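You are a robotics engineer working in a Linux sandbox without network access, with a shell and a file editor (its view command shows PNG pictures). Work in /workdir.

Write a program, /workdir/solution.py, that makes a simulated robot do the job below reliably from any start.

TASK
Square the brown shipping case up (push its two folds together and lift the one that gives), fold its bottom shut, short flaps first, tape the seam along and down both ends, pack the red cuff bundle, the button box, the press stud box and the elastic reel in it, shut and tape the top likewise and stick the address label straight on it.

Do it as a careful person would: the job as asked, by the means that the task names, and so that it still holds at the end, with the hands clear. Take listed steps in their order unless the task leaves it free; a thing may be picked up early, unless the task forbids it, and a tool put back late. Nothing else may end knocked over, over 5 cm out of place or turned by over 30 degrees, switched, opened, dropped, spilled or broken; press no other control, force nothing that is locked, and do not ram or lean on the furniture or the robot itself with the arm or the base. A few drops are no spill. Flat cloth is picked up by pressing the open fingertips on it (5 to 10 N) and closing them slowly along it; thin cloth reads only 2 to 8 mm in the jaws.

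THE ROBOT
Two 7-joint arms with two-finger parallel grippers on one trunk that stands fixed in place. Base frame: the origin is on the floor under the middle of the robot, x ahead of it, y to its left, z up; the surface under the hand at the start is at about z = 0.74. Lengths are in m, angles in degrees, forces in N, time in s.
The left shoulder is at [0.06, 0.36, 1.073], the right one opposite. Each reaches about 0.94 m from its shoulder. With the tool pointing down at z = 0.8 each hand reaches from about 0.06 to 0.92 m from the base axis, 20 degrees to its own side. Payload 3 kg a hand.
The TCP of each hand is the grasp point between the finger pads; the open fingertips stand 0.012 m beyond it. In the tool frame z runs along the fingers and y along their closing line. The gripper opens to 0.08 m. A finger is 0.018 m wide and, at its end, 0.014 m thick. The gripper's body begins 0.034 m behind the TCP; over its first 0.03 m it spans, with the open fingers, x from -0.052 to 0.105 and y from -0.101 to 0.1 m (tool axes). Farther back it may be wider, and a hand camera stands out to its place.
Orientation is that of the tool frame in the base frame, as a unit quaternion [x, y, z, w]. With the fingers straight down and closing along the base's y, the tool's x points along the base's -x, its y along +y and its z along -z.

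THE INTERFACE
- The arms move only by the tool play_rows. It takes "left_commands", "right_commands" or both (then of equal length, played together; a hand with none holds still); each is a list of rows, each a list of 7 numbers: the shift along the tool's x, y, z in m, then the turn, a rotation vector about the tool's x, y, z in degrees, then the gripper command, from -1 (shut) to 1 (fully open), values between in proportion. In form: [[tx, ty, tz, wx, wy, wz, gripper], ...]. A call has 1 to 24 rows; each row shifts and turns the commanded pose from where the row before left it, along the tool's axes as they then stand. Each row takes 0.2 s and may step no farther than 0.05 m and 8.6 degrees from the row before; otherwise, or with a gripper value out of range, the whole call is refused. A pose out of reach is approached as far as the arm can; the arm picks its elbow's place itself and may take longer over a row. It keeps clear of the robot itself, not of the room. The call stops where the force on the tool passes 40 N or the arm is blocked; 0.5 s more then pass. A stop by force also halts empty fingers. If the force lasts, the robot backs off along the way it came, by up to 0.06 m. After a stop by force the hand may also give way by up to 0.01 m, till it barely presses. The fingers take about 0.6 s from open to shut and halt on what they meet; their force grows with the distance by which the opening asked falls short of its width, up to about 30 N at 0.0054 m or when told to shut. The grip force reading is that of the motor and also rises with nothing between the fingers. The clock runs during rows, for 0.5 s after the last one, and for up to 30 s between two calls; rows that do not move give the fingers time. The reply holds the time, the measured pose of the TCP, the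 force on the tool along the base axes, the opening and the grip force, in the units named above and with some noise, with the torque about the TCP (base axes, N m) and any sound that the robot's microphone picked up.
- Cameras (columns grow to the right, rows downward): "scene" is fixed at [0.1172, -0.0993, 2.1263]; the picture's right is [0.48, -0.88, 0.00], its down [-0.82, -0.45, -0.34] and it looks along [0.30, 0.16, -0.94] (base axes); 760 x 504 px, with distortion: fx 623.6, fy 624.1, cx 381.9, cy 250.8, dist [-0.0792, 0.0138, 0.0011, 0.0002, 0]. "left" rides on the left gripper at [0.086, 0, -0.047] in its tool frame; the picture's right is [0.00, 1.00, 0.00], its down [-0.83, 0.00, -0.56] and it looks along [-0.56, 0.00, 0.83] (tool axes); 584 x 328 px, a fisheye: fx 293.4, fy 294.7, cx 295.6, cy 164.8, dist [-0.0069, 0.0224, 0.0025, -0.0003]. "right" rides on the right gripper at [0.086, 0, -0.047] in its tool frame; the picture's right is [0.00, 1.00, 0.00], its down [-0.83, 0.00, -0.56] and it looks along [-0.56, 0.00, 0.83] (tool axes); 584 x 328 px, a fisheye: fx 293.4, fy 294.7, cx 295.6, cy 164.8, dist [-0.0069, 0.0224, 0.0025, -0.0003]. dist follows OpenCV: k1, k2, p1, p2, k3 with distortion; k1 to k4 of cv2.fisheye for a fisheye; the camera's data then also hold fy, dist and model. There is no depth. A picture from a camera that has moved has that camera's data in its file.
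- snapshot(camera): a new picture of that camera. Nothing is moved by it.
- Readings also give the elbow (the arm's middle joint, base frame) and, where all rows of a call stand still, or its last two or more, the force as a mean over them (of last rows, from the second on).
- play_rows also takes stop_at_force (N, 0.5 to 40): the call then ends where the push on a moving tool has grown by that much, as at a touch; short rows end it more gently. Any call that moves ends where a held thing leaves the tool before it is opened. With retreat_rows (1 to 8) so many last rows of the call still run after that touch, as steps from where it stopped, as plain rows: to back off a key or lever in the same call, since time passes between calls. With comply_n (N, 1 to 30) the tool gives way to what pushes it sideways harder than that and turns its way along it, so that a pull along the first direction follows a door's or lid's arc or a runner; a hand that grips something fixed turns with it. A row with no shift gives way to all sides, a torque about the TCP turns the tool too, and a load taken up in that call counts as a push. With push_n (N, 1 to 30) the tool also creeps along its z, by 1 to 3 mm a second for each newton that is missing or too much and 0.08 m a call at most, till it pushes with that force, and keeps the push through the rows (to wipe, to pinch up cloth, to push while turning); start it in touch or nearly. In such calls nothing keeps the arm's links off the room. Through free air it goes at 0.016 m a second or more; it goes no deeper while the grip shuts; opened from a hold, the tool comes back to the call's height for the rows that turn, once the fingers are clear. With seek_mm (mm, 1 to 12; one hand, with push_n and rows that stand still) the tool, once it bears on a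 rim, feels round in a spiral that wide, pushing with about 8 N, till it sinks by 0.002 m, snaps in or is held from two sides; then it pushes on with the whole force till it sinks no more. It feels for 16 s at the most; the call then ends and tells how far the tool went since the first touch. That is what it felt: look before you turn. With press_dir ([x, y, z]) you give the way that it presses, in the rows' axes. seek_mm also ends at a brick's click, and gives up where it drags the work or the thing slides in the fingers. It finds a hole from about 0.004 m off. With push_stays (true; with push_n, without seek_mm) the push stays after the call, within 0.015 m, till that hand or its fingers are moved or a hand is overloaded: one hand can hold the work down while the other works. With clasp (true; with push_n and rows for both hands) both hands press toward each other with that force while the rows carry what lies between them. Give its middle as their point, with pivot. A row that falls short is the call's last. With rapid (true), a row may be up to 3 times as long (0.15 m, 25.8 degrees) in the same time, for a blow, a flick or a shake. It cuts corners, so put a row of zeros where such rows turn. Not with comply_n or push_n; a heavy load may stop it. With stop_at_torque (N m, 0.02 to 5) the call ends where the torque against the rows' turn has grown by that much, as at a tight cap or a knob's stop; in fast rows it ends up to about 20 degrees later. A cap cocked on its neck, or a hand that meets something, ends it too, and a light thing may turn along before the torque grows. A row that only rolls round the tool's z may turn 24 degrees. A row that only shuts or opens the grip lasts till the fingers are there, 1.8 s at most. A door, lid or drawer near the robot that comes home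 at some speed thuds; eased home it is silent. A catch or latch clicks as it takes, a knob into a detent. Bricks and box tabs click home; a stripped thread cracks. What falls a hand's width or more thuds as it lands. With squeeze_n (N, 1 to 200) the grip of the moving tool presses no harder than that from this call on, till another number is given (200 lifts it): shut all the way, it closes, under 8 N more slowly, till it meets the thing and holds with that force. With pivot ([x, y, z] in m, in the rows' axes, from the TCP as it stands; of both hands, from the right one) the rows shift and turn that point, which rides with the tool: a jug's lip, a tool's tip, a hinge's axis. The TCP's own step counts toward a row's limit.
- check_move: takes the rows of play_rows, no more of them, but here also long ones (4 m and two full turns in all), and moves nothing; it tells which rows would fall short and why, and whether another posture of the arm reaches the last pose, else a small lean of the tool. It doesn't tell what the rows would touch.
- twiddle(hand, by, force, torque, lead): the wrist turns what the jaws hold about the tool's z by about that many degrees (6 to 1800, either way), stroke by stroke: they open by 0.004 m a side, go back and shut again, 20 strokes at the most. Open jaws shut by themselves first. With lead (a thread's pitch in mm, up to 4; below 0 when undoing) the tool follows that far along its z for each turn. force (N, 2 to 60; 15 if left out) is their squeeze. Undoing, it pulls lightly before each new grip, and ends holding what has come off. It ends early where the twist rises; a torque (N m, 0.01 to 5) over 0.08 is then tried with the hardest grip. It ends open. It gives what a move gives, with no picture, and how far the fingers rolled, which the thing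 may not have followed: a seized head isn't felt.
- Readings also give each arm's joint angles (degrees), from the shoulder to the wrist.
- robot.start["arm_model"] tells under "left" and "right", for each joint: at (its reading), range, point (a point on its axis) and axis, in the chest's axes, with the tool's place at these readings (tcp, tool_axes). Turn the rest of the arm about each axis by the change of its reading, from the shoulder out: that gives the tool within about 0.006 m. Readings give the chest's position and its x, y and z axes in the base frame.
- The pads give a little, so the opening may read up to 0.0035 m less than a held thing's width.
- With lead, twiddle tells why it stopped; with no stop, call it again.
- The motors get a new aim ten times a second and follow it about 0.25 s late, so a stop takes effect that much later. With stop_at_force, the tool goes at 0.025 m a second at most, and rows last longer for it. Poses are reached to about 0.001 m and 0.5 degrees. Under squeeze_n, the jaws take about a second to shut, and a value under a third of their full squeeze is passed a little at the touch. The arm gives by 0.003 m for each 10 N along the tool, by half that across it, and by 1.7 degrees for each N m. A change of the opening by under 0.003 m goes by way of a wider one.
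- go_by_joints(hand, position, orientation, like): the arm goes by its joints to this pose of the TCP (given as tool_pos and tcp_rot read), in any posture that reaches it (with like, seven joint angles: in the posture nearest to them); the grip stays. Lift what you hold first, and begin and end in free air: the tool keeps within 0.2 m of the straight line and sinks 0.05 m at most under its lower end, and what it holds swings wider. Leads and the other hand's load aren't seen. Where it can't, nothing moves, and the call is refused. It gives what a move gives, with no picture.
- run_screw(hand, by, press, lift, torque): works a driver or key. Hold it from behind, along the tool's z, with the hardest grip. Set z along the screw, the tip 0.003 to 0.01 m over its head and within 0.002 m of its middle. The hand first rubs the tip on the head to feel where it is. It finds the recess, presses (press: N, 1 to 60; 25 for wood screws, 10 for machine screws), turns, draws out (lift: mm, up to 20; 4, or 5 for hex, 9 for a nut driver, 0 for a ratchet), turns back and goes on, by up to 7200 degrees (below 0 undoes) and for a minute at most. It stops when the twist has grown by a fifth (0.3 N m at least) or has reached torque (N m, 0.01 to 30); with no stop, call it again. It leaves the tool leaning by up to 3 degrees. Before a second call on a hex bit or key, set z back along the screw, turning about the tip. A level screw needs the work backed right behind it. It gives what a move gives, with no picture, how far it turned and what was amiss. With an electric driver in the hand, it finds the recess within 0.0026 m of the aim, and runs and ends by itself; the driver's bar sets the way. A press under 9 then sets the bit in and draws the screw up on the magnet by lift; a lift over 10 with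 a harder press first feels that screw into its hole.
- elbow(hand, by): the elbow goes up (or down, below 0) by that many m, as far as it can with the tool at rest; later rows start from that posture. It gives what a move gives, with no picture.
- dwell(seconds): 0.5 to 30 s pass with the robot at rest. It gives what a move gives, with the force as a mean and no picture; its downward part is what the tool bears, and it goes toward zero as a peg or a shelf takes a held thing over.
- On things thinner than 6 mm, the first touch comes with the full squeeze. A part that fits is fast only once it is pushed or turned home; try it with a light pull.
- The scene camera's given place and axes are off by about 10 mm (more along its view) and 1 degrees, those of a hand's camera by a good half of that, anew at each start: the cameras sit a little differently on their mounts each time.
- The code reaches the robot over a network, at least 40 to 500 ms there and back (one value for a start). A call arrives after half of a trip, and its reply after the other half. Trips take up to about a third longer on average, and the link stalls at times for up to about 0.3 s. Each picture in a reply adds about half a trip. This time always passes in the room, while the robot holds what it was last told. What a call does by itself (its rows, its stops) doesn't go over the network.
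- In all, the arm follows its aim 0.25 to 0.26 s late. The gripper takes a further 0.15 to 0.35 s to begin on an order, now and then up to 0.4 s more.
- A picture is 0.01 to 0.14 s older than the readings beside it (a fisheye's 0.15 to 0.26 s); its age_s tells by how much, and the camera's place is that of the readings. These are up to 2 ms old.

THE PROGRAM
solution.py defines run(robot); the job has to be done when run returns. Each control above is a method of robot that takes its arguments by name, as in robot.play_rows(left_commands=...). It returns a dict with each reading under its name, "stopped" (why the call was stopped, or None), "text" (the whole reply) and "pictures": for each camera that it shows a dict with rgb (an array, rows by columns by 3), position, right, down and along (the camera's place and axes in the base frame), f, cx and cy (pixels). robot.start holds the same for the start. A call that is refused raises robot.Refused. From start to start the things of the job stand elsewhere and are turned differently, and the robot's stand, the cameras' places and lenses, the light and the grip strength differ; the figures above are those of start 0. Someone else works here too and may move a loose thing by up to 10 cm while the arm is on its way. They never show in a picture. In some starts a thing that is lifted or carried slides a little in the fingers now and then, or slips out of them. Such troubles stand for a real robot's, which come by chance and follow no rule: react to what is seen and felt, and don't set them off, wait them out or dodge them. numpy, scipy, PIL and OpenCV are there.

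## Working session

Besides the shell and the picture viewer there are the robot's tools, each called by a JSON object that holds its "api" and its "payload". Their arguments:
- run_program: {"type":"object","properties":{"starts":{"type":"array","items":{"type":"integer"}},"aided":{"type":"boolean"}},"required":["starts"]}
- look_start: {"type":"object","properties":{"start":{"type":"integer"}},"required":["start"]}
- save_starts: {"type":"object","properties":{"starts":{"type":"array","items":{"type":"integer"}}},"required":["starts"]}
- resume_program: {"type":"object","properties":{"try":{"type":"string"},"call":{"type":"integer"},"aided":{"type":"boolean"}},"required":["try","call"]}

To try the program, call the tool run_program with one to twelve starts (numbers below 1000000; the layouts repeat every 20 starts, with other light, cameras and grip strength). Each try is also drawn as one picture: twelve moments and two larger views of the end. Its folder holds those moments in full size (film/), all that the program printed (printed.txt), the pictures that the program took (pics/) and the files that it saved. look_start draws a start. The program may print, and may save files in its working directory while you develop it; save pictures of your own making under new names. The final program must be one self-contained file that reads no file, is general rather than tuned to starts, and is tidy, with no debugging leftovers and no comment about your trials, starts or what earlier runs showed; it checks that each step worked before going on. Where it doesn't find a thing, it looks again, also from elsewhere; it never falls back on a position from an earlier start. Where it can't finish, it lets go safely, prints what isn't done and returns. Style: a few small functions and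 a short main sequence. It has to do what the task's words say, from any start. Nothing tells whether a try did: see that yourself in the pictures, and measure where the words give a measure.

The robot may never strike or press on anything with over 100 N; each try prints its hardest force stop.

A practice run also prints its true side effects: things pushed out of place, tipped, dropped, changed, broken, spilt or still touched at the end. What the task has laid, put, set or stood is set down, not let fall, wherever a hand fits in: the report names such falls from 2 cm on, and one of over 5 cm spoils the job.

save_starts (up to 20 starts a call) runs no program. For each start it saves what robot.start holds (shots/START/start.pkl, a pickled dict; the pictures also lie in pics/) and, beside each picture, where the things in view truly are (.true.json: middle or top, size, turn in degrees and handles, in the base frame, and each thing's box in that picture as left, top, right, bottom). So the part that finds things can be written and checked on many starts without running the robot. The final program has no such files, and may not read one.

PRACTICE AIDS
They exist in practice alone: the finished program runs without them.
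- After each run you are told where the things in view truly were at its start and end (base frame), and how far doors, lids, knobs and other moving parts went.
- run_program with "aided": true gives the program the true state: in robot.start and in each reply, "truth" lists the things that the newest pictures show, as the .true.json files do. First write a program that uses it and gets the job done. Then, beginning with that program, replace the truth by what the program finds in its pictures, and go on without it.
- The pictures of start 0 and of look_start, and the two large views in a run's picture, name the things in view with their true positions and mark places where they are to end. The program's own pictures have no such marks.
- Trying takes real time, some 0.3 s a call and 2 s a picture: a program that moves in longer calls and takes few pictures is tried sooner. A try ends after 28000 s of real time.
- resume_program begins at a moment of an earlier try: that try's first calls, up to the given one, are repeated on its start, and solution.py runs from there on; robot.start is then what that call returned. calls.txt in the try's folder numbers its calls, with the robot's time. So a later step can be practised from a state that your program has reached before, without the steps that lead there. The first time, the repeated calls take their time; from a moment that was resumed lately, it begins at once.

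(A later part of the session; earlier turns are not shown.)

```bash
cd /workdir && cat src/a_geo.py src/b_see.py
```

```text
"""Squares up, tapes, packs and labels the shipping case with two arms."""
import contextlib
import itertools

import cv2
import numpy as np
from scipy.optimize import least_squares
from scipy.spatial import ConvexHull
from scipy.spatial.transform import Rotation

HANDS = ('left', 'right')
X, Y, UP = np.eye(3)
TABLE = .74


class Trouble(Exception):
    """A step did not work."""


class OutOfReach(Trouble):
    """A hand could not get to its pose."""


def check(good, what):
    if not good:
        raise Trouble(what)


# ---------------------------------------------------------------- geometry (a pose is a 4 x 4 matrix)

def vec(*v):
    return np.array(v, float)


def sind(a):
    return np.sin(np.radians(a))


def cosd(a):
    return np.cos(np.radians(a))


def shift(*v):
    T = np.eye(4)
    T[:3, 3] = np.ravel(v)
    return T


def turn(axis, degrees):
    T = np.eye(4)
    T[:3, :3] = Rotation.from_rotvec(axis * np.radians(degrees)).as_matrix()
    return T


def spot(x, y, yaw):
    """The frame of a thing that stands on the table."""
    return shift(x, y, TABLE) @ turn(UP, yaw)


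def yaw_of(T):
    return np.degrees(np.arctan2(T[1, 0], T[0, 0]))


def planar(T):
    return vec(T[0, 3], T[1, 3], yaw_of(T))


def put(T, points):
    return np.asarray(points) @ T[:3, :3].T + T[:3, 3]


def inv(T):
    return np.linalg.inv(T)


def apart(a, b):
    """Distance and angle between two poses."""
    return np.linalg.norm(a[:3, 3] - b[:3, 3]), np.degrees(Rotation.from_matrix(a[:3, :3].T @ b[:3, :3]).magnitude())


def blend(a, b, n):
    """n even steps from pose a to pose b."""
    axis = Rotation.from_matrix(a[:3, :3].T @ b[:3, :3]).as_rotvec(degrees=True)
    return [shift((b[:3, 3] - a[:3, 3]) * k / n) @ a @ turn(axis, k / n) for k in range(1, n + 1)]


def count(a, b, step, swivel):
    distance, angle = apart(a, b)
    return max(1, int(np.ceil(max(distance / step, angle / swivel) - 1e-6)))


def lifted(T, height):
    return shift(0, 0, height) @ T


# ---------------------------------------------------------------- seeing

CAMERA = shift(.086, 0, -.047) @ turn(Y, -34) @ turn(UP, 90)


class View:
    """A picture of a hand camera; its colours are log ratios to those of the table."""

    def __init__(self, picture, hand, gap):
        self.hand, self.gap, self.rgb = hand, gap, picture['rgb']
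        self.pose = np.eye(4)
        self.pose[:3] = np.c_[picture['right'], picture['down'], picture['along'], picture['position']]
        self.focal, self.centre = vec(picture['f'], picture['fy']), vec(picture['cx'], picture['cy'])
        self.lens = [*picture['dist'][::-1], 1]
        logs = np.log(cv2.GaussianBlur(self.rgb.astype(np.float32), (0, 0), .7) + 3)
        self.colour = logs @ np.float32([[1, 0, 0], [-1, -1, 1], [0, 1, 0]])

    def correct(self, mount, table):
        self.pose, self.colour = self.pose @ mount, self.colour - table
        return self

    def pixels(self, rays):
        r = np.hypot(rays[..., :1], rays[..., 1:2]) + 1e-9
        t = np.minimum(np.arctan2(r, rays[..., 2:]), 1.4)
        return rays[..., :2] * t * np.polyval(self.lens, t * t) / r * self.focal + self.centre

    def sample(self, image, points, outside=0):
        """The image's values where a grid of points in the room is seen."""
        pixels = np.float32(self.pixels(put(inv(self.pose), points)))
        return cv2.remap(image, pixels, None, cv2.INTER_LINEAR, borderValue=(outside,) * 3)

    def weight(self, tint):
        """How much each pixel has the tint, from -1 to 1; 0 where the hand's own fingers are."""
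        fingers = [np.vstack([brick((-.011, .011), (-.002, .018), (.014,)), brick((-.011, .011), (-.002, .036), (-.034,))])
                   * (1, side, 1) + (0, side * self.gap / 2, 0) for side in (1, -1)]
        hidden = draw([self.pixels(put(inv(CAMERA), finger)) for finger in fingers], self.rgb.shape[:2])
        return np.float32(np.clip(tint(*np.moveaxis(self.colour, -1, 0)), -1, 1) * (hidden == 0))


def plane(height, cell, xs=(.15, 1.15), ys=(-.8, .8)):
    x, y = np.mgrid[xs[0]:xs[1]:cell, ys[0]:ys[1]:cell]
    return np.dstack([x, y, np.full_like(x, TABLE + height)])


def table_colour(views):
    found = np.vstack([v.sample(v.colour, plane(0, .01, (.55, .72), (-.6, .6)), 99).reshape(-1, 3) for v in views])
    found = found[found[:, 2] < 6]
    colour = np.median(found, 0)
    for _ in range(10):
        colour = found[np.hypot(*(found - colour)[:, :2].T) < .035].mean(0)
    return colour


def landmarks(view, table):
    """Rays to the picture's features, whether they lie on bare table, and their descriptors."""
    grid = plane(0, .0012)
    grey = cv2.createCLAHE(3, (4, 4)).apply(cv2.cvtColor(view.rgb, cv2.COLOR_RGB2GRAY))
    seen = view.sample(cv2.erode(np.full_like(grey, 255), np.ones((9, 9)), borderValue=0), grid)
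    keys, descriptors = cv2.SIFT_create(2000, contrastThreshold=.015).detectAndCompute(view.sample(grey, grid), seen)
    points = grid[0, 0] + .0012 * np.array([[k.pt[1] - .25, k.pt[0] - .25, 0] for k in keys])
    strange = cv2.dilate(np.hypot(*(cv2.blur(view.colour, (3, 3)) - table).T[:2]).T, np.ones((9, 9)))
    rays = put(inv(view.pose), points)
    return np.c_[rays / np.linalg.norm(rays, axis=1)[:, None], view.sample(strange, points[None])[0] < .07], descriptors


def calibrate(views, tables):
    """Each camera's true place on its mount: rays to one feature must meet, on bare table at its height."""
    marks = [landmarks(v, tables[v.hand]) for v in views]
    pairs = np.array([[i, j, *marks[i][0][m.queryIdx], *marks[j][0][m.trainIdx]]
                      for i in range(len(views)) for j in range(i)
                      for m, n in cv2.BFMatcher().knnMatch(marks[i][1], marks[j][1], k=2) if m.distance < .8 * n.distance])

    def mounts(x):
        return {hand: shift(m[:3]) @ turn(m[3:], 1) for hand, m in zip(HANDS, x.reshape(2, 6))}

    def meet(x, pairs):
        mount = mounts(x)
        A, B = np.array([v.pose @ mount[v.hand] for v in views])[pairs[:, :2].T.astype(int)]
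        a, b = np.einsum('nij,nj->ni', A[:, :3, :3], pairs[:, 2:5]), np.einsum('nij,nj->ni', B[:, :3, :3], pairs[:, 6:9])
        n, base = np.cross(a, b), B[:, :3, 3] - A[:, :3, 3]
        sine = np.linalg.norm(n, axis=1) + 1e-9
        return (base * n).sum(1) / sine, A[:, 2, 3] + a[:, 2] * (np.cross(base, b) * n).sum(1) / sine ** 2 - TABLE, sine

    x, spread = np.zeros(12), np.tile([.006] * 3 + [.6] * 3, 2)
    for gate in (.02, .006, .003):
        miss, height, sine = meet(x, pairs)
        good = (abs(miss) < gate) & (sine > .15) & (abs(height - .1) < .15)
        kept, bare = pairs[good], (pairs[:, 5] * pairs[:, 9] * (abs(height) < 2 * gate))[good]

        def errors(x):
            miss, height, sine = meet(x, kept)
            return np.r_[miss / gate * 4, height * sine * bare / gate * 3, x / spread]
        x = least_squares(errors, x, x_scale=spread, loss='soft_l1').x
    return mounts(x)


def brick(xs, ys, zs):
    return np.array([[x, y, z] for x in xs for y in ys for z in zs], float)


def drum(x, y, radius, zs):
    return np.array([[x + radius * cosd(a), y + radius * sind(a), z] for a in range(0, 360, 15) for z in zs])


def card(r, b, _):
    t = 6.5 * r - 5.1 * b
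    return np.where((t < -1.1) | (.62 * r + .78 * b > .2), -.1, 2.2 * t - 1.1)


def red(r, b, _):
    return np.minimum(5 * (r - .45), 6 * (b + .15))


def neutral(r, b, _):
    return 10 * (b - .13)


def white(r, b, light):
    return np.minimum(4 * (light + .1), 14 * (b - .14))


class Thing:
    """What a thing looks like: convex solids of one tint, on average the least at least. It is sought at a height
    and at some yaws."""

    def __init__(self, name, tint, solids, height, yaws, least=.1):
        self.name, self.tint, self.solids, self.height, self.yaws, self.least = name, tint, solids, height, yaws, least


ALL_ROUND = range(-90, 90, 5)
FLAT = Thing('shipping case', card, [brick((-.107, .259), (-.125, .125), (0, .009))], .008, range(-150, -20, 3))
GUN = Thing('tape gun', red, [drum(.036, .0095, .035, (.0535,)), brick((-.151, -.026), (-.026, -.0095), (.012, .046))], .05, range(-90, 90, 4))
LABEL = Thing('address label', white, [brick((-.057, .057), (-.038, .038), (.075,))], .075, range(-80, 80, 4))
TRAY = Thing('tray', neutral, [brick((-.1, .1), (-.135, .135), (0, .016))], .012, ALL_ROUND)
LEAFLET = Thing('leaflet', white, [brick((0, .05), (-.21, .21), (0,))], 0, range(-40, 40, 2))
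CUFFS = Thing('red cuff bundle', red, [brick((-.056, .056), (-.025, .025), (.004, .04))], .035, ALL_ROUND)
BUTTONS = Thing('button box', lambda r, b, _: 5 * (b - r - .75), [brick((-.0375, .0375), (-.024, .024), (.004, .04))], .035, ALL_ROUND, -.72)
STUDS = Thing('press stud box', lambda r, b, _: 6 * (-r - b - .02), [brick((-.033, .033), (-.022, .022), (.004, .044))], .04, ALL_ROUND, -.72)
REEL = Thing('elastic reel', white, [drum(0, 0, .0178, (.048,))], .048, [0], -.99)


def draw(outlines, shape):
    image = np.zeros(shape, np.uint8)
    for outline in outlines:
        cv2.fillConvexPoly(image, cv2.convexHull(np.int32(np.round(outline * 16))), 255, cv2.LINE_AA, 4)
    return image


def search(views, thing, allowed):
    """The best match for the thing's outline in a map of the table, and how clear that match is (up to 2)."""
    cell, grid = .004, plane(thing.height, .004)
    maps = np.array([v.sample(v.weight(thing.tint), grid, np.nan) for v in views])
    chart = np.float32(np.nansum(maps, 0) / np.maximum(np.isfinite(maps).sum(0), 1))
    if thing is not REEL:
        chart = cv2.morphologyEx(chart, cv2.MORPH_CLOSE, cv2.getStructuringElement(cv2.MORPH_ELLIPSE, (13, 13)))
    half, mask = int(max(np.hypot(*s.T[:2]).max() for s in thing.solids) / cell) + 6, allowed(grid)
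    best = (-9, None)
    for yaw in thing.yaws:
        inside = np.float32(draw([put(turn(UP, yaw), s)[:, 1::-1] / cell + half for s in thing.solids], (2 * half + 1,) * 2))
        ring = cv2.dilate(inside, cv2.getStructuringElement(cv2.MORPH_ELLIPSE, (7, 7))) - inside
        match = np.where(mask, cv2.filter2D(chart, -1, inside / inside.sum() - ring / ring.sum()), -9)
        if match.max() > best[0]:
            best = (match.max(), vec(*grid.reshape(-1, 3)[match.argmax(), :2], yaw))
    return best


def climb(score, x, steps, halvings):
    """Changes one number of x at a time, by ever smaller steps, for as long as the score grows."""
    best, steps = score(x), np.diag(steps)
    for _ in range(halvings):
        for _ in range(10):
            before = best
            for step in (*steps, *-steps):
                trial = score(x + step)
                if trial > best:
                    best, x = trial, x + step
            if best is before:
                break
        steps = steps / 2
    return x, best


def fit(views, tint, solids, x, steps, slack=.03):
    """Adjusts x until the silhouette of solids(x) covers the tint best; also gives the mean tint in it."""
    corners, windows = np.vstack(solids(x)), []
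    middle = (corners.max(0) + corners.min(0)) / 2
    for view in views:
        eye = view.pose[:3, 3]
        axes = Rotation.align_vectors([middle - eye], [UP])[0].as_matrix()
        seen = (corners - eye) @ axes
        span = min(2., ((abs(seen[:, :2]).max(1) + slack) / np.maximum(seen[:, 2], .02)).max())
        across, down = np.meshgrid(*[np.linspace(-span, span, 401)] * 2)
        weight = view.sample(view.weight(tint), eye + np.dstack([across, down, np.ones_like(down)]) @ axes.T)
        windows.append((eye, axes, 200 / span, weight))

    def cover(x):
        total, area, parts = 0, 0, solids(x)
        for eye, axes, scale, weight in windows:
            seen = [(s - eye) @ axes for s in parts]
            image = draw([s[:, :2] / np.maximum(s[:, 2:], .02) * scale + 200 for s in seen], weight.shape)
            total += cv2.sumElems(cv2.multiply(weight, image, dtype=cv2.CV_32F))[0]
            area += cv2.sumElems(cv2.multiply(abs(weight), image, dtype=cv2.CV_32F))[0]
        return total, total / max(area, 5000)

    x, (_, mean) = climb(cover, x, steps, 6)
    return x, mean


def edge_points(bricks):
    """Points along all edges of the bricks, and for each its edge's direction."""
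    corners = np.array(bricks)
    first, last = np.array([(i, i + bit) for bit in (1, 2, 4) for i in range(8) if not i & bit]).T
    along = (corners[:, last] - corners[:, first]).reshape(-1, 1, 3)
    points = corners[:, first].reshape(-1, 1, 3) + np.linspace(.04, .96, 16)[:, None] * along
    return points, np.broadcast_to(along, points.shape)


def in_sight(eye, points, bricks):
    seen = np.ones(points.shape[:-1], bool)
    for corners in bricks:
        sides = corners[[4, 2, 1]] - corners[0]
        margin = .0003 / np.linalg.norm(sides, axis=1)
        start, end = ((p - corners[0]) @ inv(sides) for p in (eye, points))
        crossings = (np.array([margin, 1 - margin])[:, None, None] - start) / (end - start + 1e-12)
        seen &= crossings.min(0).max(-1) > np.minimum(crossings.max(0).min(-1), 1)
    return seen


def fit_edges(views, bricks, x, steps):
    """Adjusts x until the visible edges of bricks(x) lie on the pictures' edges; also gives how well (0 to 1)."""
    guess, steps = x, np.array(steps)
    for blur in (4, 2, 1):
        (points, along), probes = edge_points(bricks(x)), []
        for view in views:
            seen = in_sight(view.pose[:3, 3], points, bricks(x)) & (view.sample(view.weight(lambda *_: 1), points) > .99)
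            ends = [view.pixels(put(inv(view.pose), p[seen])) for p in (points, points + .02 * along)]
            normals = (ends[1] - ends[0])[:, ::-1] * (1, -1)
            image = cv2.GaussianBlur(np.log(view.rgb + np.float32(10)), (0, 0), blur) * blur
            probes += [(view, seen, normals, np.gradient(image, axis=1), np.gradient(image, axis=0))] * bool(seen.any())

        def match(x):
            points, total, length = edge_points(bricks(x))[0], 0, 1e-9
            for view, seen, normals, *slopes in probes:
                weight, at = np.hypot(*normals.T) + 1e-9, points[seen][None]
                across = sum(view.sample(slope, at)[0] * normal[:, None] for slope, normal in zip(slopes, normals.T))
                contrast = np.linalg.norm(across, axis=1) / weight
                total, length = total + weight @ (contrast / (contrast + .1)), length + weight.sum()
            return total / length - 2e-4 * (((x - guess) / steps) ** 2).sum()
        x, worth = climb(match, x, steps * blur / 4, 3)
    return x, worth


def refit(views, thing, frame):
    """The thing's frame near a guess, and the mean tint in its silhouette there."""
    x, tint = fit(views, thing.tint, lambda x: [put(spot(*x), s) for s in thing.solids], planar(frame), (.004, .004, 4))
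    return spot(*x), tint


def locate(views, thing, allowed):
    """The thing's frame on the table, or None where these views don't show it."""
    clear, x = search(views, thing, allowed)
    if thing is LEAFLET:
        return spot(*x) if clear > .35 else None
    return refit(views, thing, spot(*x))[0] if clear > .55 else None


def near(T, radius):
    return lambda grid: np.hypot(*(grid - T[:3, 3]).T[:2]).T < radius


def front_edge(views):
    """How far ahead the table begins."""
    grid = plane(0, .004, ys=(-.5, .5))
    bare = np.array([v.sample(v.weight(lambda r, b, light: np.minimum(.1 - np.hypot(r, b), light + .5)), grid, np.nan) for v in views])
    share = (bare > 0).sum((0, 2)) / np.maximum(np.isfinite(bare).sum((0, 2)), 1)
    return grid[np.argmax(np.convolve(np.minimum(share, .3), [1] * 8 + [-1] * 8, 'same')[:130]), 0, 0]
```

```bash
cd /workdir && cat src/c_arms.py src/d_ways.py
```

```text
# ---------------------------------------------------------------- the arms

SHOULDER = {'left': vec(.06, .36, 1.073), 'right': vec(.06, -.36, 1.073)}
LIMITS = np.radians([[-164, 164], [-99, 99], [-164, 164], [38, 174], [-164, 164], [-33, 179], [-209, 119]])
UPPER, FORE = vec(.0825, 0, .316), vec(-.0825, 0, .384)
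HIGH = TABLE + .37


def leaning(lean):
    """Fingers down and closing along y, the camera toward +x, the wrist leaning that way."""
    return turn(Y, lean) @ turn(X, 180)


def postures(hand, T):
    """All joint postures that give a pose, sampled over the last joint."""
    def about(axis, q):
        return Rotation.from_euler(axis, q[:, None])
    sign, q7 = (1 if hand == 'right' else -1), np.linspace(*LIMITS[6], 90)
    link = Rotation.from_matrix(T[:3, :3]) * about('z', -sign * q7)
    wrist = T[:3, 3] + link.apply(vec(.088, 0, -.207)) - SHOULDER[hand]
    bend = ((wrist ** 2).sum(1) - UPPER @ UPPER - FORE @ FORE) / (2 * np.linalg.norm(UPPER) * np.linalg.norm(FORE))
    q4 = np.arccos(np.clip(bend, -1, 1)) + np.arctan2(.0825, .316) + np.arctan2(.0825, .384)
    m, k = -about('y', -q4).apply(UPPER) - FORE, link.inv().apply(-wrist)
    side, found = m[:, 0] ** 2 - k[:, 1] ** 2, []
    for x in (np.sqrt(abs(side)), -np.sqrt(abs(side))):
        q6 = (np.arctan2(x, m[:, 2]) - np.arctan2(k[:, 0], k[:, 2]) + 1.8) % (2 * np.pi) - 1.8
        q5 = (np.arctan2(m[:, 1], m[:, 0]) - np.arctan2(k[:, 1], x) + np.pi) % (2 * np.pi) - np.pi
        M = (link * (about('y', q4) * about('z', q5) * about('y', q6)).inv()).as_matrix()
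        f = np.where(M[:, 0, 2] < 0, -1, 1)
        q1, q3 = np.arctan2(f * M[:, 1, 2], f * M[:, 0, 2]), np.arctan2(f * M[:, 2, 1], -f * M[:, 2, 0])
        q2 = f * np.arccos(np.clip(M[:, 2, 2], -1, 1))
        found.append(np.c_[sign * q1, q2, sign * q3, q4, sign * q5, q6, q7][(side > 0) & (abs(bend) < 1)])
    return np.vstack(found)


def ease(hand, way):
    """How far (degrees) the arm can stay from its joint limits along a way, and the posture to begin it in."""
    way = way[:1] + [T for a, b in zip(way, way[1:]) for T in blend(a, b, count(a, b, .06, 15))]
    value, later, reached = None, None, True
    for T in way[::-1]:
        Q = postures(hand, T)
        if not len(Q):
            reached = False
            continue
        awkward = 7 * abs(np.sin(Q[:, 1]) * np.sin(Q[:, 2])) + abs(Q[:, 2]) + .5 * abs(Q[:, 0])
        worth = np.minimum(np.degrees(np.minimum(Q - LIMITS[:, 0], LIMITS[:, 1] - Q).min(1)), 30) - awkward
        if later is not None:
            jump = abs(Q[:, None] - later[None])[..., [1, 3, 4, 5, 6]].max(2)
            worth = np.minimum(worth, np.where(jump < .6, value - .2 * jump, -99).max(1)) - .01 * awkward
        value, later = worth, Q
    if later is None:
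        return -99, None
    value = value - 30 * np.maximum(abs(later[:, 4]) - 1.6, 0)  # the robot finds no path into a flipped wrist
    return value.max() if reached else -99, np.degrees(later[value.argmax()])


class Arms:
    """Moves the hands through poses in the base frame, and keeps what they feel and hear."""

    def __init__(self, robot):
        self.robot, self.now, self.heard = robot, robot.start, []
        self.aim = {hand: self.pose(hand) for hand in HANDS}
        self.grip = {hand: 1. for hand in HANDS}
        self.mounts = self.tables = None

    def pose(self, hand):
        T = shift(self.now[hand + '_tool_pos'])
        T[:3, :3] = Rotation.from_quat(self.now[hand + '_tcp_rot']).as_matrix()
        return T

    def force(self, hand):
        return np.array(self.now[hand + '_force'])

    def gap(self, hand):
        return self.now[hand + '_finger_gap']

    def note(self, reply):
        self.now = reply
        self.heard += [word for line in reply['text'].split('\n') if line.startswith('heard:') for word in line[7:].split(', ')]
        return reply['stopped']

    def trust(self, *hands):
        """Counts further moves from where the hands truly are."""
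        for hand in hands:
            self.aim[hand] = shift(self.pose(hand)[:3, 3] - self.aim[hand][:3, 3]) @ self.aim[hand]

    def move(self, ways, step=.045, swivel=8, still=0, **options):
        """Plays one list of poses for each hand; true if it ended early at the touch asked for."""
        rows = {hand: [] for hand in ways}
        for poses in zip(*ways.values()):
            n = max(count(self.aim[hand], T, step, swivel) for hand, T in zip(ways, poses))
            for hand, T in zip(ways, poses):
                for after in blend(self.aim[hand], T, n):
                    change = inv(self.aim[hand]) @ after
                    twist = Rotation.from_matrix(change[:3, :3]).as_rotvec(degrees=True)
                    rows[hand].append([*change[:3, 3].tolist(), *twist.tolist(), self.grip[hand]])
                    self.aim[hand] = after
        rows = {hand + '_commands': r + [[0.] * 6 + [self.grip[hand]]] * still for hand, r in rows.items()}
        for first in range(0, max(map(len, rows.values())), 24):
            stopped = self.note(self.robot.play_rows(**{key: r[first:first + 24] for key, r in rows.items()}, **options))
            if stopped and 'stop_at_force' in options and 'now the measured' not in stopped:
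                self.trust(*ways)
                return True
            if stopped or 'reach' in self.now['text']:
                self.aim = {hand: self.pose(hand) for hand in HANDS}
                raise Trouble(stopped) if stopped else OutOfReach('a pose was out of reach')
        return False

    def go(self, hand, *poses, **options):
        return self.move({hand: poses}, **options)

    def open(self, hand, width):
        self.grip[hand] = float(np.clip(width / .04 - 1, -1, 1))

    def jaws(self, hand, width, **options):
        self.open(hand, width)
        self.go(hand, self.aim[hand], still=6, **options)
        return self.gap(hand)

    def shut(self, hand):
        """Shuts the jaws on something stiff, where a short jolt does no harm."""
        try:
            return self.jaws(hand, 0)
        except Trouble:
            return self.jaws(hand, 0)

    def wait(self, seconds):
        self.note(self.robot.dwell(seconds=seconds))

    def by(self, hand, change, **options):
        return self.go(hand, shift(change) @ self.aim[hand], **options)

    def press(self, hand, pose, direction, force, most):
        """Goes from free air to the pose and feels its way on till it presses with the force, or till what it holds
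        pries the jaws apart; gives how far and how hard."""
        self.wait(.6)
        free, gap, went = self.force(hand), self.gap(hand), 0
        self.go(hand, pose, step=.006, still=3)
        while True:
            felt = (free - self.force(hand)) @ direction
            if felt > .85 * force or went >= most or self.grip[hand] == -1 and self.gap(hand) > gap + .00035:
                return went, felt
            step = np.clip((force - felt) * .0004, .001, .003)
            self.by(hand, direction * step, still=3)
            went += step

    def rise(self, *hands):
        """Lifts the hands high over the table; where an arm falls short, it is drawn toward its shoulder."""
        for pull in (0, .04, .08):
            low = [hand for hand in hands if self.aim[hand][2, 3] < HIGH - .01]
            if low:
                with contextlib.suppress(OutOfReach):
                    self.move({hand: [raised(hand, self.aim[hand], pull)] for hand in low})

    def by_joints(self, hand, way):
        """Goes to the start of a way in the posture that suits all of it; false if the robot finds no path."""
        like = ease(hand, way)[1]
        check(like is not None, 'a pose is out of reach')
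        try:
            stopped = self.note(self.robot.go_by_joints(
                hand=hand, position=way[0][:3, 3].tolist(), like=like.tolist(),
                orientation=Rotation.from_matrix(way[0][:3, :3]).as_quat().tolist()))
        except self.robot.Refused:
            return False
        self.aim[hand] = self.pose(hand) if stopped else way[0]
        check(not stopped, stopped)
        return True

    def swing(self, ways):
        """Brings each hand high over the start of its way, in the posture that suits the whole way."""
        self.rise(*ways)
        ways = {hand: [raised(hand, way[0]), *way] for hand, way in ways.items()}
        order = sorted(ways, key=lambda hand: -elbow_room({h: [ways[h][0] if h == hand else self.aim[h]] for h in HANDS}))
        stuck = [hand for hand in order if not self.by_joints(hand, ways[hand])]
        stuck = [hand for hand in stuck if len(stuck) == len(ways) or not self.by_joints(hand, ways[hand])]
        for hand in stuck:
            self.by_joints(hand, [parked(hand)])
        for hand in stuck:
            if not self.by_joints(hand, ways[hand]):
                self.go(hand, ways[hand][0])

    def park(self, *hands):
        self.swing({hand: [parked(hand)] for hand in hands if not np.allclose(self.aim[hand], parked(hand), atol=.01)})

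    def look(self, *hands):
        self.move({hand: [self.aim[hand]] for hand in hands}, still=1)
        views = [View(self.robot.snapshot(camera=hand)['pictures'][hand], hand, self.gap(hand)) for hand in hands]
        return [v.correct(self.mounts[v.hand], self.tables[v.hand]) for v in views] if self.mounts else views


def raised(hand, T, pull=0):
    """A pose high over T, drawn toward the shoulder where the arm would be too short."""
    T = lifted(T, max(0, HIGH - T[2, 3]))
    arm = (put(T, (0, 0, -.207)) - SHOULDER[hand]) * (1, 1, 0)
    return shift(arm / np.linalg.norm(arm) * (min(0, .68 - np.linalg.norm(arm)) - pull)) @ T


def overview(hand, number):
    """One of six poses from which the hand's camera sees much of the table."""
    x, y, azimuth, tilt = ((.38, .22, 180, 20), (.55, .4, 90, 25), (.74, .22, 10, 15),
                           (.62, .3, 45, 5), (.48, .5, 120, 10), (.46, .2, 165, 30))[number]
    side = 1 if hand == 'left' else -1
    return spot(x, y * side, azimuth * side) @ shift(0, 0, .52) @ leaning(tilt - 34) @ shift(-.086, 0, .047)


def parked(hand):
    return spot(.45, .52 if hand == 'left' else -.52, 180) @ shift(0, 0, .4) @ leaning(0)


# ---------------------------------------------------------------- the case, and the hands' ways round it
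# The case's frame lies on the table under its middle, with x along the seam. A side's frame is turned so
# that x points out of that wall. A flap's angle is 0 when it stands up and 90 when it is shut.

SHORT, LONG = 0, 90
HALF = {SHORT: .1135, LONG: .0785}
FLAP, SKIN = .0755, .00175
INVERTED, UPRIGHT = .1783, .1046
OVERBENT = 136


def flap(top, pair, angle):
    return shift(HALF[pair] - SKIN, 0, top - SKIN * (1 if pair == LONG else 3)) @ turn(Y, -angle)


def case_solids(frame, top, skew, short, long):
    """The walls and the four upper flaps; a pair of flaps has one angle or two."""
    slanted = frame @ vec([1, cosd(skew), 0, 0], [0, sind(skew), 0, 0], [0, 0, 1, 0], [0, 0, 0, 1])
    walls = brick((-HALF[SHORT], HALF[SHORT]), (-HALF[LONG], HALF[LONG]), (0, top - .003))
    flaps = [put(turn(UP, pair + side) @ flap(top, pair, angle), brick((-SKIN, SKIN), (-width, width), (0, FLAP)))
             for pair, angles, width in ((SHORT, short, .072), (LONG, long, .109))
             for side, angle in zip((0, 180), np.broadcast_to(angles, 2))]
    return [put(slanted, solid) for solid in [walls, *flaps]]


def sides(frame, pair):
    """The two opposite sides, by the hand that takes each."""
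    one, other = frame @ turn(UP, pair), frame @ turn(UP, pair + 180)
    return dict(zip(HANDS, (one, other) if one[:3, 0] @ vec(-.13, 1, 0) > 0 else (other, one)))


def paired(frame, pair, poses):
    return {hand: [side @ T for T in poses] for hand, side in sides(frame, pair).items()}


def touching(face, lean):
    """The hand whose fingertips rest on the origin of a face with the normal x."""
    T, normal = leaning(lean), face[:3, 0]
    return shift(face[:3, 3] - .012 * T[:3, 2] + .009 * abs(normal @ T[:3, 0]) * normal) @ T


def on_top(x, height, lean):
    return touching(shift(x, 0, height) @ turn(Y, -90), lean)


def spreading(top, pair, angle, off=0):
    face = flap(top, pair, angle) @ shift(-SKIN - off, 0, .058) @ turn(UP, 180)
    return touching(face, np.interp(angle, [-140, -90], [25, 18]))


def folding(top, pair, angle):
    """Upright fingers bring a flap up by its edge, then lean and press it down nearer to its crease."""
    if angle <= 0:
        edge = put(flap(top, pair, angle), (SKIN, 0, FLAP))
        return shift(edge) @ leaning(np.interp(angle, [-80, -45], [22, 8])) @ shift(.009, 0, np.interp(angle, [-80, 0], [0, .004]))
    last, radius, lean = (140, .032, 25) if pair == SHORT else (90, .043, 33)
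    face = flap(top, pair, angle) @ shift(SKIN, 0, np.interp(angle, [0, last], [.0595, radius]))
    return touching(face, np.interp(angle, [0, 60], [8, lean]))


def viewing(frame, pair, top):
    over = shift(.135, 0, top + .215) @ leaning(10)
    return {hand: [raised(hand, side @ over)] for hand, side in sides(frame, pair).items()}


def spread_way(top, pair, first, last):
    """One hand's way in four parts: in behind the flap, down onto it, bending it out, and back."""
    inside = spreading(top, pair, first, .016)
    return ([lifted(inside, .045)], [inside], [spreading(top, pair, a) for a in np.linspace(first, last, 9)],
            [*[spreading(top, pair, a) for a in np.linspace(last, -42, 4)], lifted(spreading(top, pair, -42), .04)])


def fold_way(top, pair, first, last, rest):
    """One hand's way in five parts: down outside the flap, bringing it up, tipping it in, folding it, and back."""
    outside = shift(.012, 0, 0) @ folding(top, pair, first)
    return ([lifted(outside, .06), outside], [folding(top, pair, a) for a in [*np.linspace(first, 0, 6), 8, 16]],
            [folding(top, pair, a) for a in (26, 37)], [folding(top, pair, a) for a in np.linspace(46, last, 7)],
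            [*[folding(top, pair, a) for a in np.linspace(last, rest - 15, 5)], shift(.02, 0, .05) @ folding(top, pair, rest - 15)])


def sparse(parts):
    return [part[k] for part in parts for k in sorted({0, len(part) - 1})]


def at_folds(flat, angle, squeeze, up=0, slack=0):
    """The hands at the two folds of the flat case, the right one raised so that the walls open by the angle."""
    right = shift(.1215 + .15 * cosd(angle) - squeeze + slack, 0, .0118 + .15 * sind(angle) + up)
    left = shift(squeeze - .1215, 0, .0145 + .002 * sind(angle) + up) @ turn(UP, 180)
    return {'left': [flat @ left @ leaning(0)], 'right': [flat @ right @ leaning(0)]}


def lying(flat, skew):
    """The frame of the partly opened case while it lies on its wall."""
    return flat @ shift(.075 * cosd(skew), .126, .0035 + .075 * sind(skew)) @ turn(X, 90)


def pinching(top, skew, along, bend=0):
    """The hand that holds the standing long flap on the case's +y side."""
    crease = shift(.075 * cosd(skew) + along, .075 * sind(skew) + SKIN, top - SKIN)
    return crease @ turn(X, -bend) @ shift(0, 0, .055) @ leaning(0)


def entering(flat, skew):
    """The right hand's way in to the upper bottom flap of the lying case; its lower finger goes under the edge."""
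    case = lying(flat, skew)
    grip = case @ pinching(INVERTED, skew, -.04, 45)
    edge = put(case, (.075 * cosd(skew) - .04, .075 * sind(skew) + SKIN, INVERTED - SKIN + FLAP))
    entry = shift(edge - grip[:3, 3]) @ grip @ shift(0, -.02, .012)
    return [lifted(entry @ shift(0, 0, -.05), .08), entry @ shift(0, 0, -.05), entry, grip]


def rolling(flat, skew, goal):
    """The pinching hand's way while the lying case is stood on end, bottom up, at the goal."""
    start, way = lying(flat, skew), []
    for share, frame in zip(np.linspace(0, 1, 10), [start, *blend(start, goal, 9)]):
        lowest = np.vstack(case_solids(frame, INVERTED, skew, 0, 0))[:, 2].min()
        way.append(lifted(frame, (share > 0) * (TABLE + .016 - lowest)) @ pinching(INVERTED, skew, -.04, 45 - 45 * share))
    return way


def sheared(square, skew):
    """The case's frame while it is being squared: its back wall slides along so that the whole stays centred."""
    return square @ shift(0, .075 - .075 * sind(skew), 0)


def squaring(square, skew, off=0):
    """The left fingertip on the end wall."""
    corner = square @ shift(.075 * cosd(skew) - .11, .075, .16)
    tip = put(corner @ turn(UP, skew), (-np.interp(skew, [20, 60], [.137, .125]), .0215 + off, 0))
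    return shift(tip - square[:3, 3]) @ square @ turn(UP, 185 + .8 * max(0, skew - 90)) @ leaning(60)


def squaring_way(square, skew):
    """The left hand comes down beside the case's fold, goes in behind the end wall and swings it round."""
    start = squaring(square, skew, .02)
    outside = shift(-.055 * square[:3, 0]) @ start
    return [lifted(outside, .12), outside, start, *[squaring(square, a) for a in np.linspace(skew, OVERBENT, 14)]]


def clasping(height, off, lean=20):
    return touching(shift(HALF[LONG] + off, 0, height), lean)


def flipping(frame, angles, height, off):
    """Both hands on the long walls while the case rolls end over end between them."""
    return {hand: [side @ shift(0, 0, height) @ turn(X, angle * sign) @ clasping(0, off, 60 + 55 * angle / 180) for angle in angles]
            for (hand, side), sign in zip(sides(frame, LONG).items(), (1, -1))}


def joined(*ways):
    return {hand: [T for part in ways for T in part[hand]] for hand in ways[0]}


# Each item's width and height, and its place in the case along and across the seam.
ITEMS = {CUFFS: (.05, .036, .062, .012), BUTTONS: (.048, .036, -.062, .018), STUDS: (.044, .04, 0, .033), REEL: (.053, .044, 0, -.036)}


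def picking(item):
    return shift(0, 0, ITEMS[item][1] + .001) @ leaning(-25)


def stowing(item):
    """The hand's body fits into the case only in its middle, so it leans to reach the ends."""
    width, height, along, across = ITEMS[item]
    roll = 25 * np.sign(along)
    z = .0073 + (height - .003) * cosd(roll) + width / 2 * abs(sind(roll))
    return shift(along, across, z) @ turn(Y, -roll) @ turn(UP, 90 * np.sign(across)) @ leaning(-25)


# The gun's frame lies in its roller; the tape runs along the case's +x.
ROLLER, TAIL = .012, .05
GUN_ROLLER = shift(.1445, -.0505, .029)
FIRST_LEAN, TOP_LEAN, LAST_LEAN, CUT_LEAN = 6, 7, 82, 42


def gun_grip(twist=0):
    return shift(-.193, .0327, -.0137) @ turn(UP, 180 - twist) @ leaning(7)


def gun_on(top, slope, lean, along=0, off=0):
    """The roller on the case's face of that slope (0: first end, 90: top, 180: last end), or round an edge."""
    edge = shift(HALF[SHORT] * np.sign(slope - 90), 0, top) @ turn(Y, slope)
    return shift(put(edge, (-ROLLER - off, 0, along))) @ turn(Y, lean + 90) @ turn(X, -90)


def taping(top):
    """The outline of the gun's way: in from above, up one end, along the seam, down the other end and out."""
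    return [gun_on(top, 0, FIRST_LEAN, .1, .03), gun_on(top, 0, FIRST_LEAN, -TAIL, .02), gun_on(top, 90, TOP_LEAN, -.11),
            gun_on(top, 90, TOP_LEAN, .11), gun_on(top, 180, LAST_LEAN), gun_on(top, 180, LAST_LEAN, TAIL),
            gun_on(top, 180, CUT_LEAN, TAIL, .02), gun_on(top, 180, 25, -.1, .02)]


def holding(top):
    """The left hand's two holds for taping: across the seam ahead of the gun, then on the rim beside it."""
    return on_top(.065, top, 20), turn(UP, -90) @ on_top(.064, top, 35)


# The label's frame has x along it, away from the end that is held. That third of it is bent up at CREASE.
CREASE, NIP, PITCH = -.019, .034, 55


def nipping(x, z, pitch):
    return shift(x, 0, z) @ turn(UP, 180) @ leaning(90 - pitch) @ turn(UP, -90)


def bending(pitch, height=0):
    return nipping(CREASE - NIP * cosd(pitch), height + NIP * sind(pitch), pitch)


def peeling():
    """The lower finger goes in under the label's overhanging end and bends it up; then it is drawn off."""
    under = nipping(-.057 + .016 * sind(PITCH), LABEL.height + .016 * cosd(PITCH), PITCH) @ shift(0, 0, .004)
    bent = bending(PITCH, LABEL.height)
    return [lifted(under @ shift(0, 0, -.07), .05), under @ shift(0, 0, -.035), under, bent,
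            bent @ shift(0, 0, -.035), lifted(bent @ shift(0, 0, -.035), .17)]


def laying():
    """The label's far end touches first; at last only the third of it that is held still slopes."""
    return [nipping(.057 - .11 * cosd(46), .11 * sind(46) + up, 35) for up in (.08, .004)] + [bending(50)]


def dabbing(up):
    """The left fingertips over each third of the label; over the first they lean away from the right hand."""
    return [on_top(x, up, lean) for x, lean in ((.04, 42), (.002, 15), (-.036, 15))]
```

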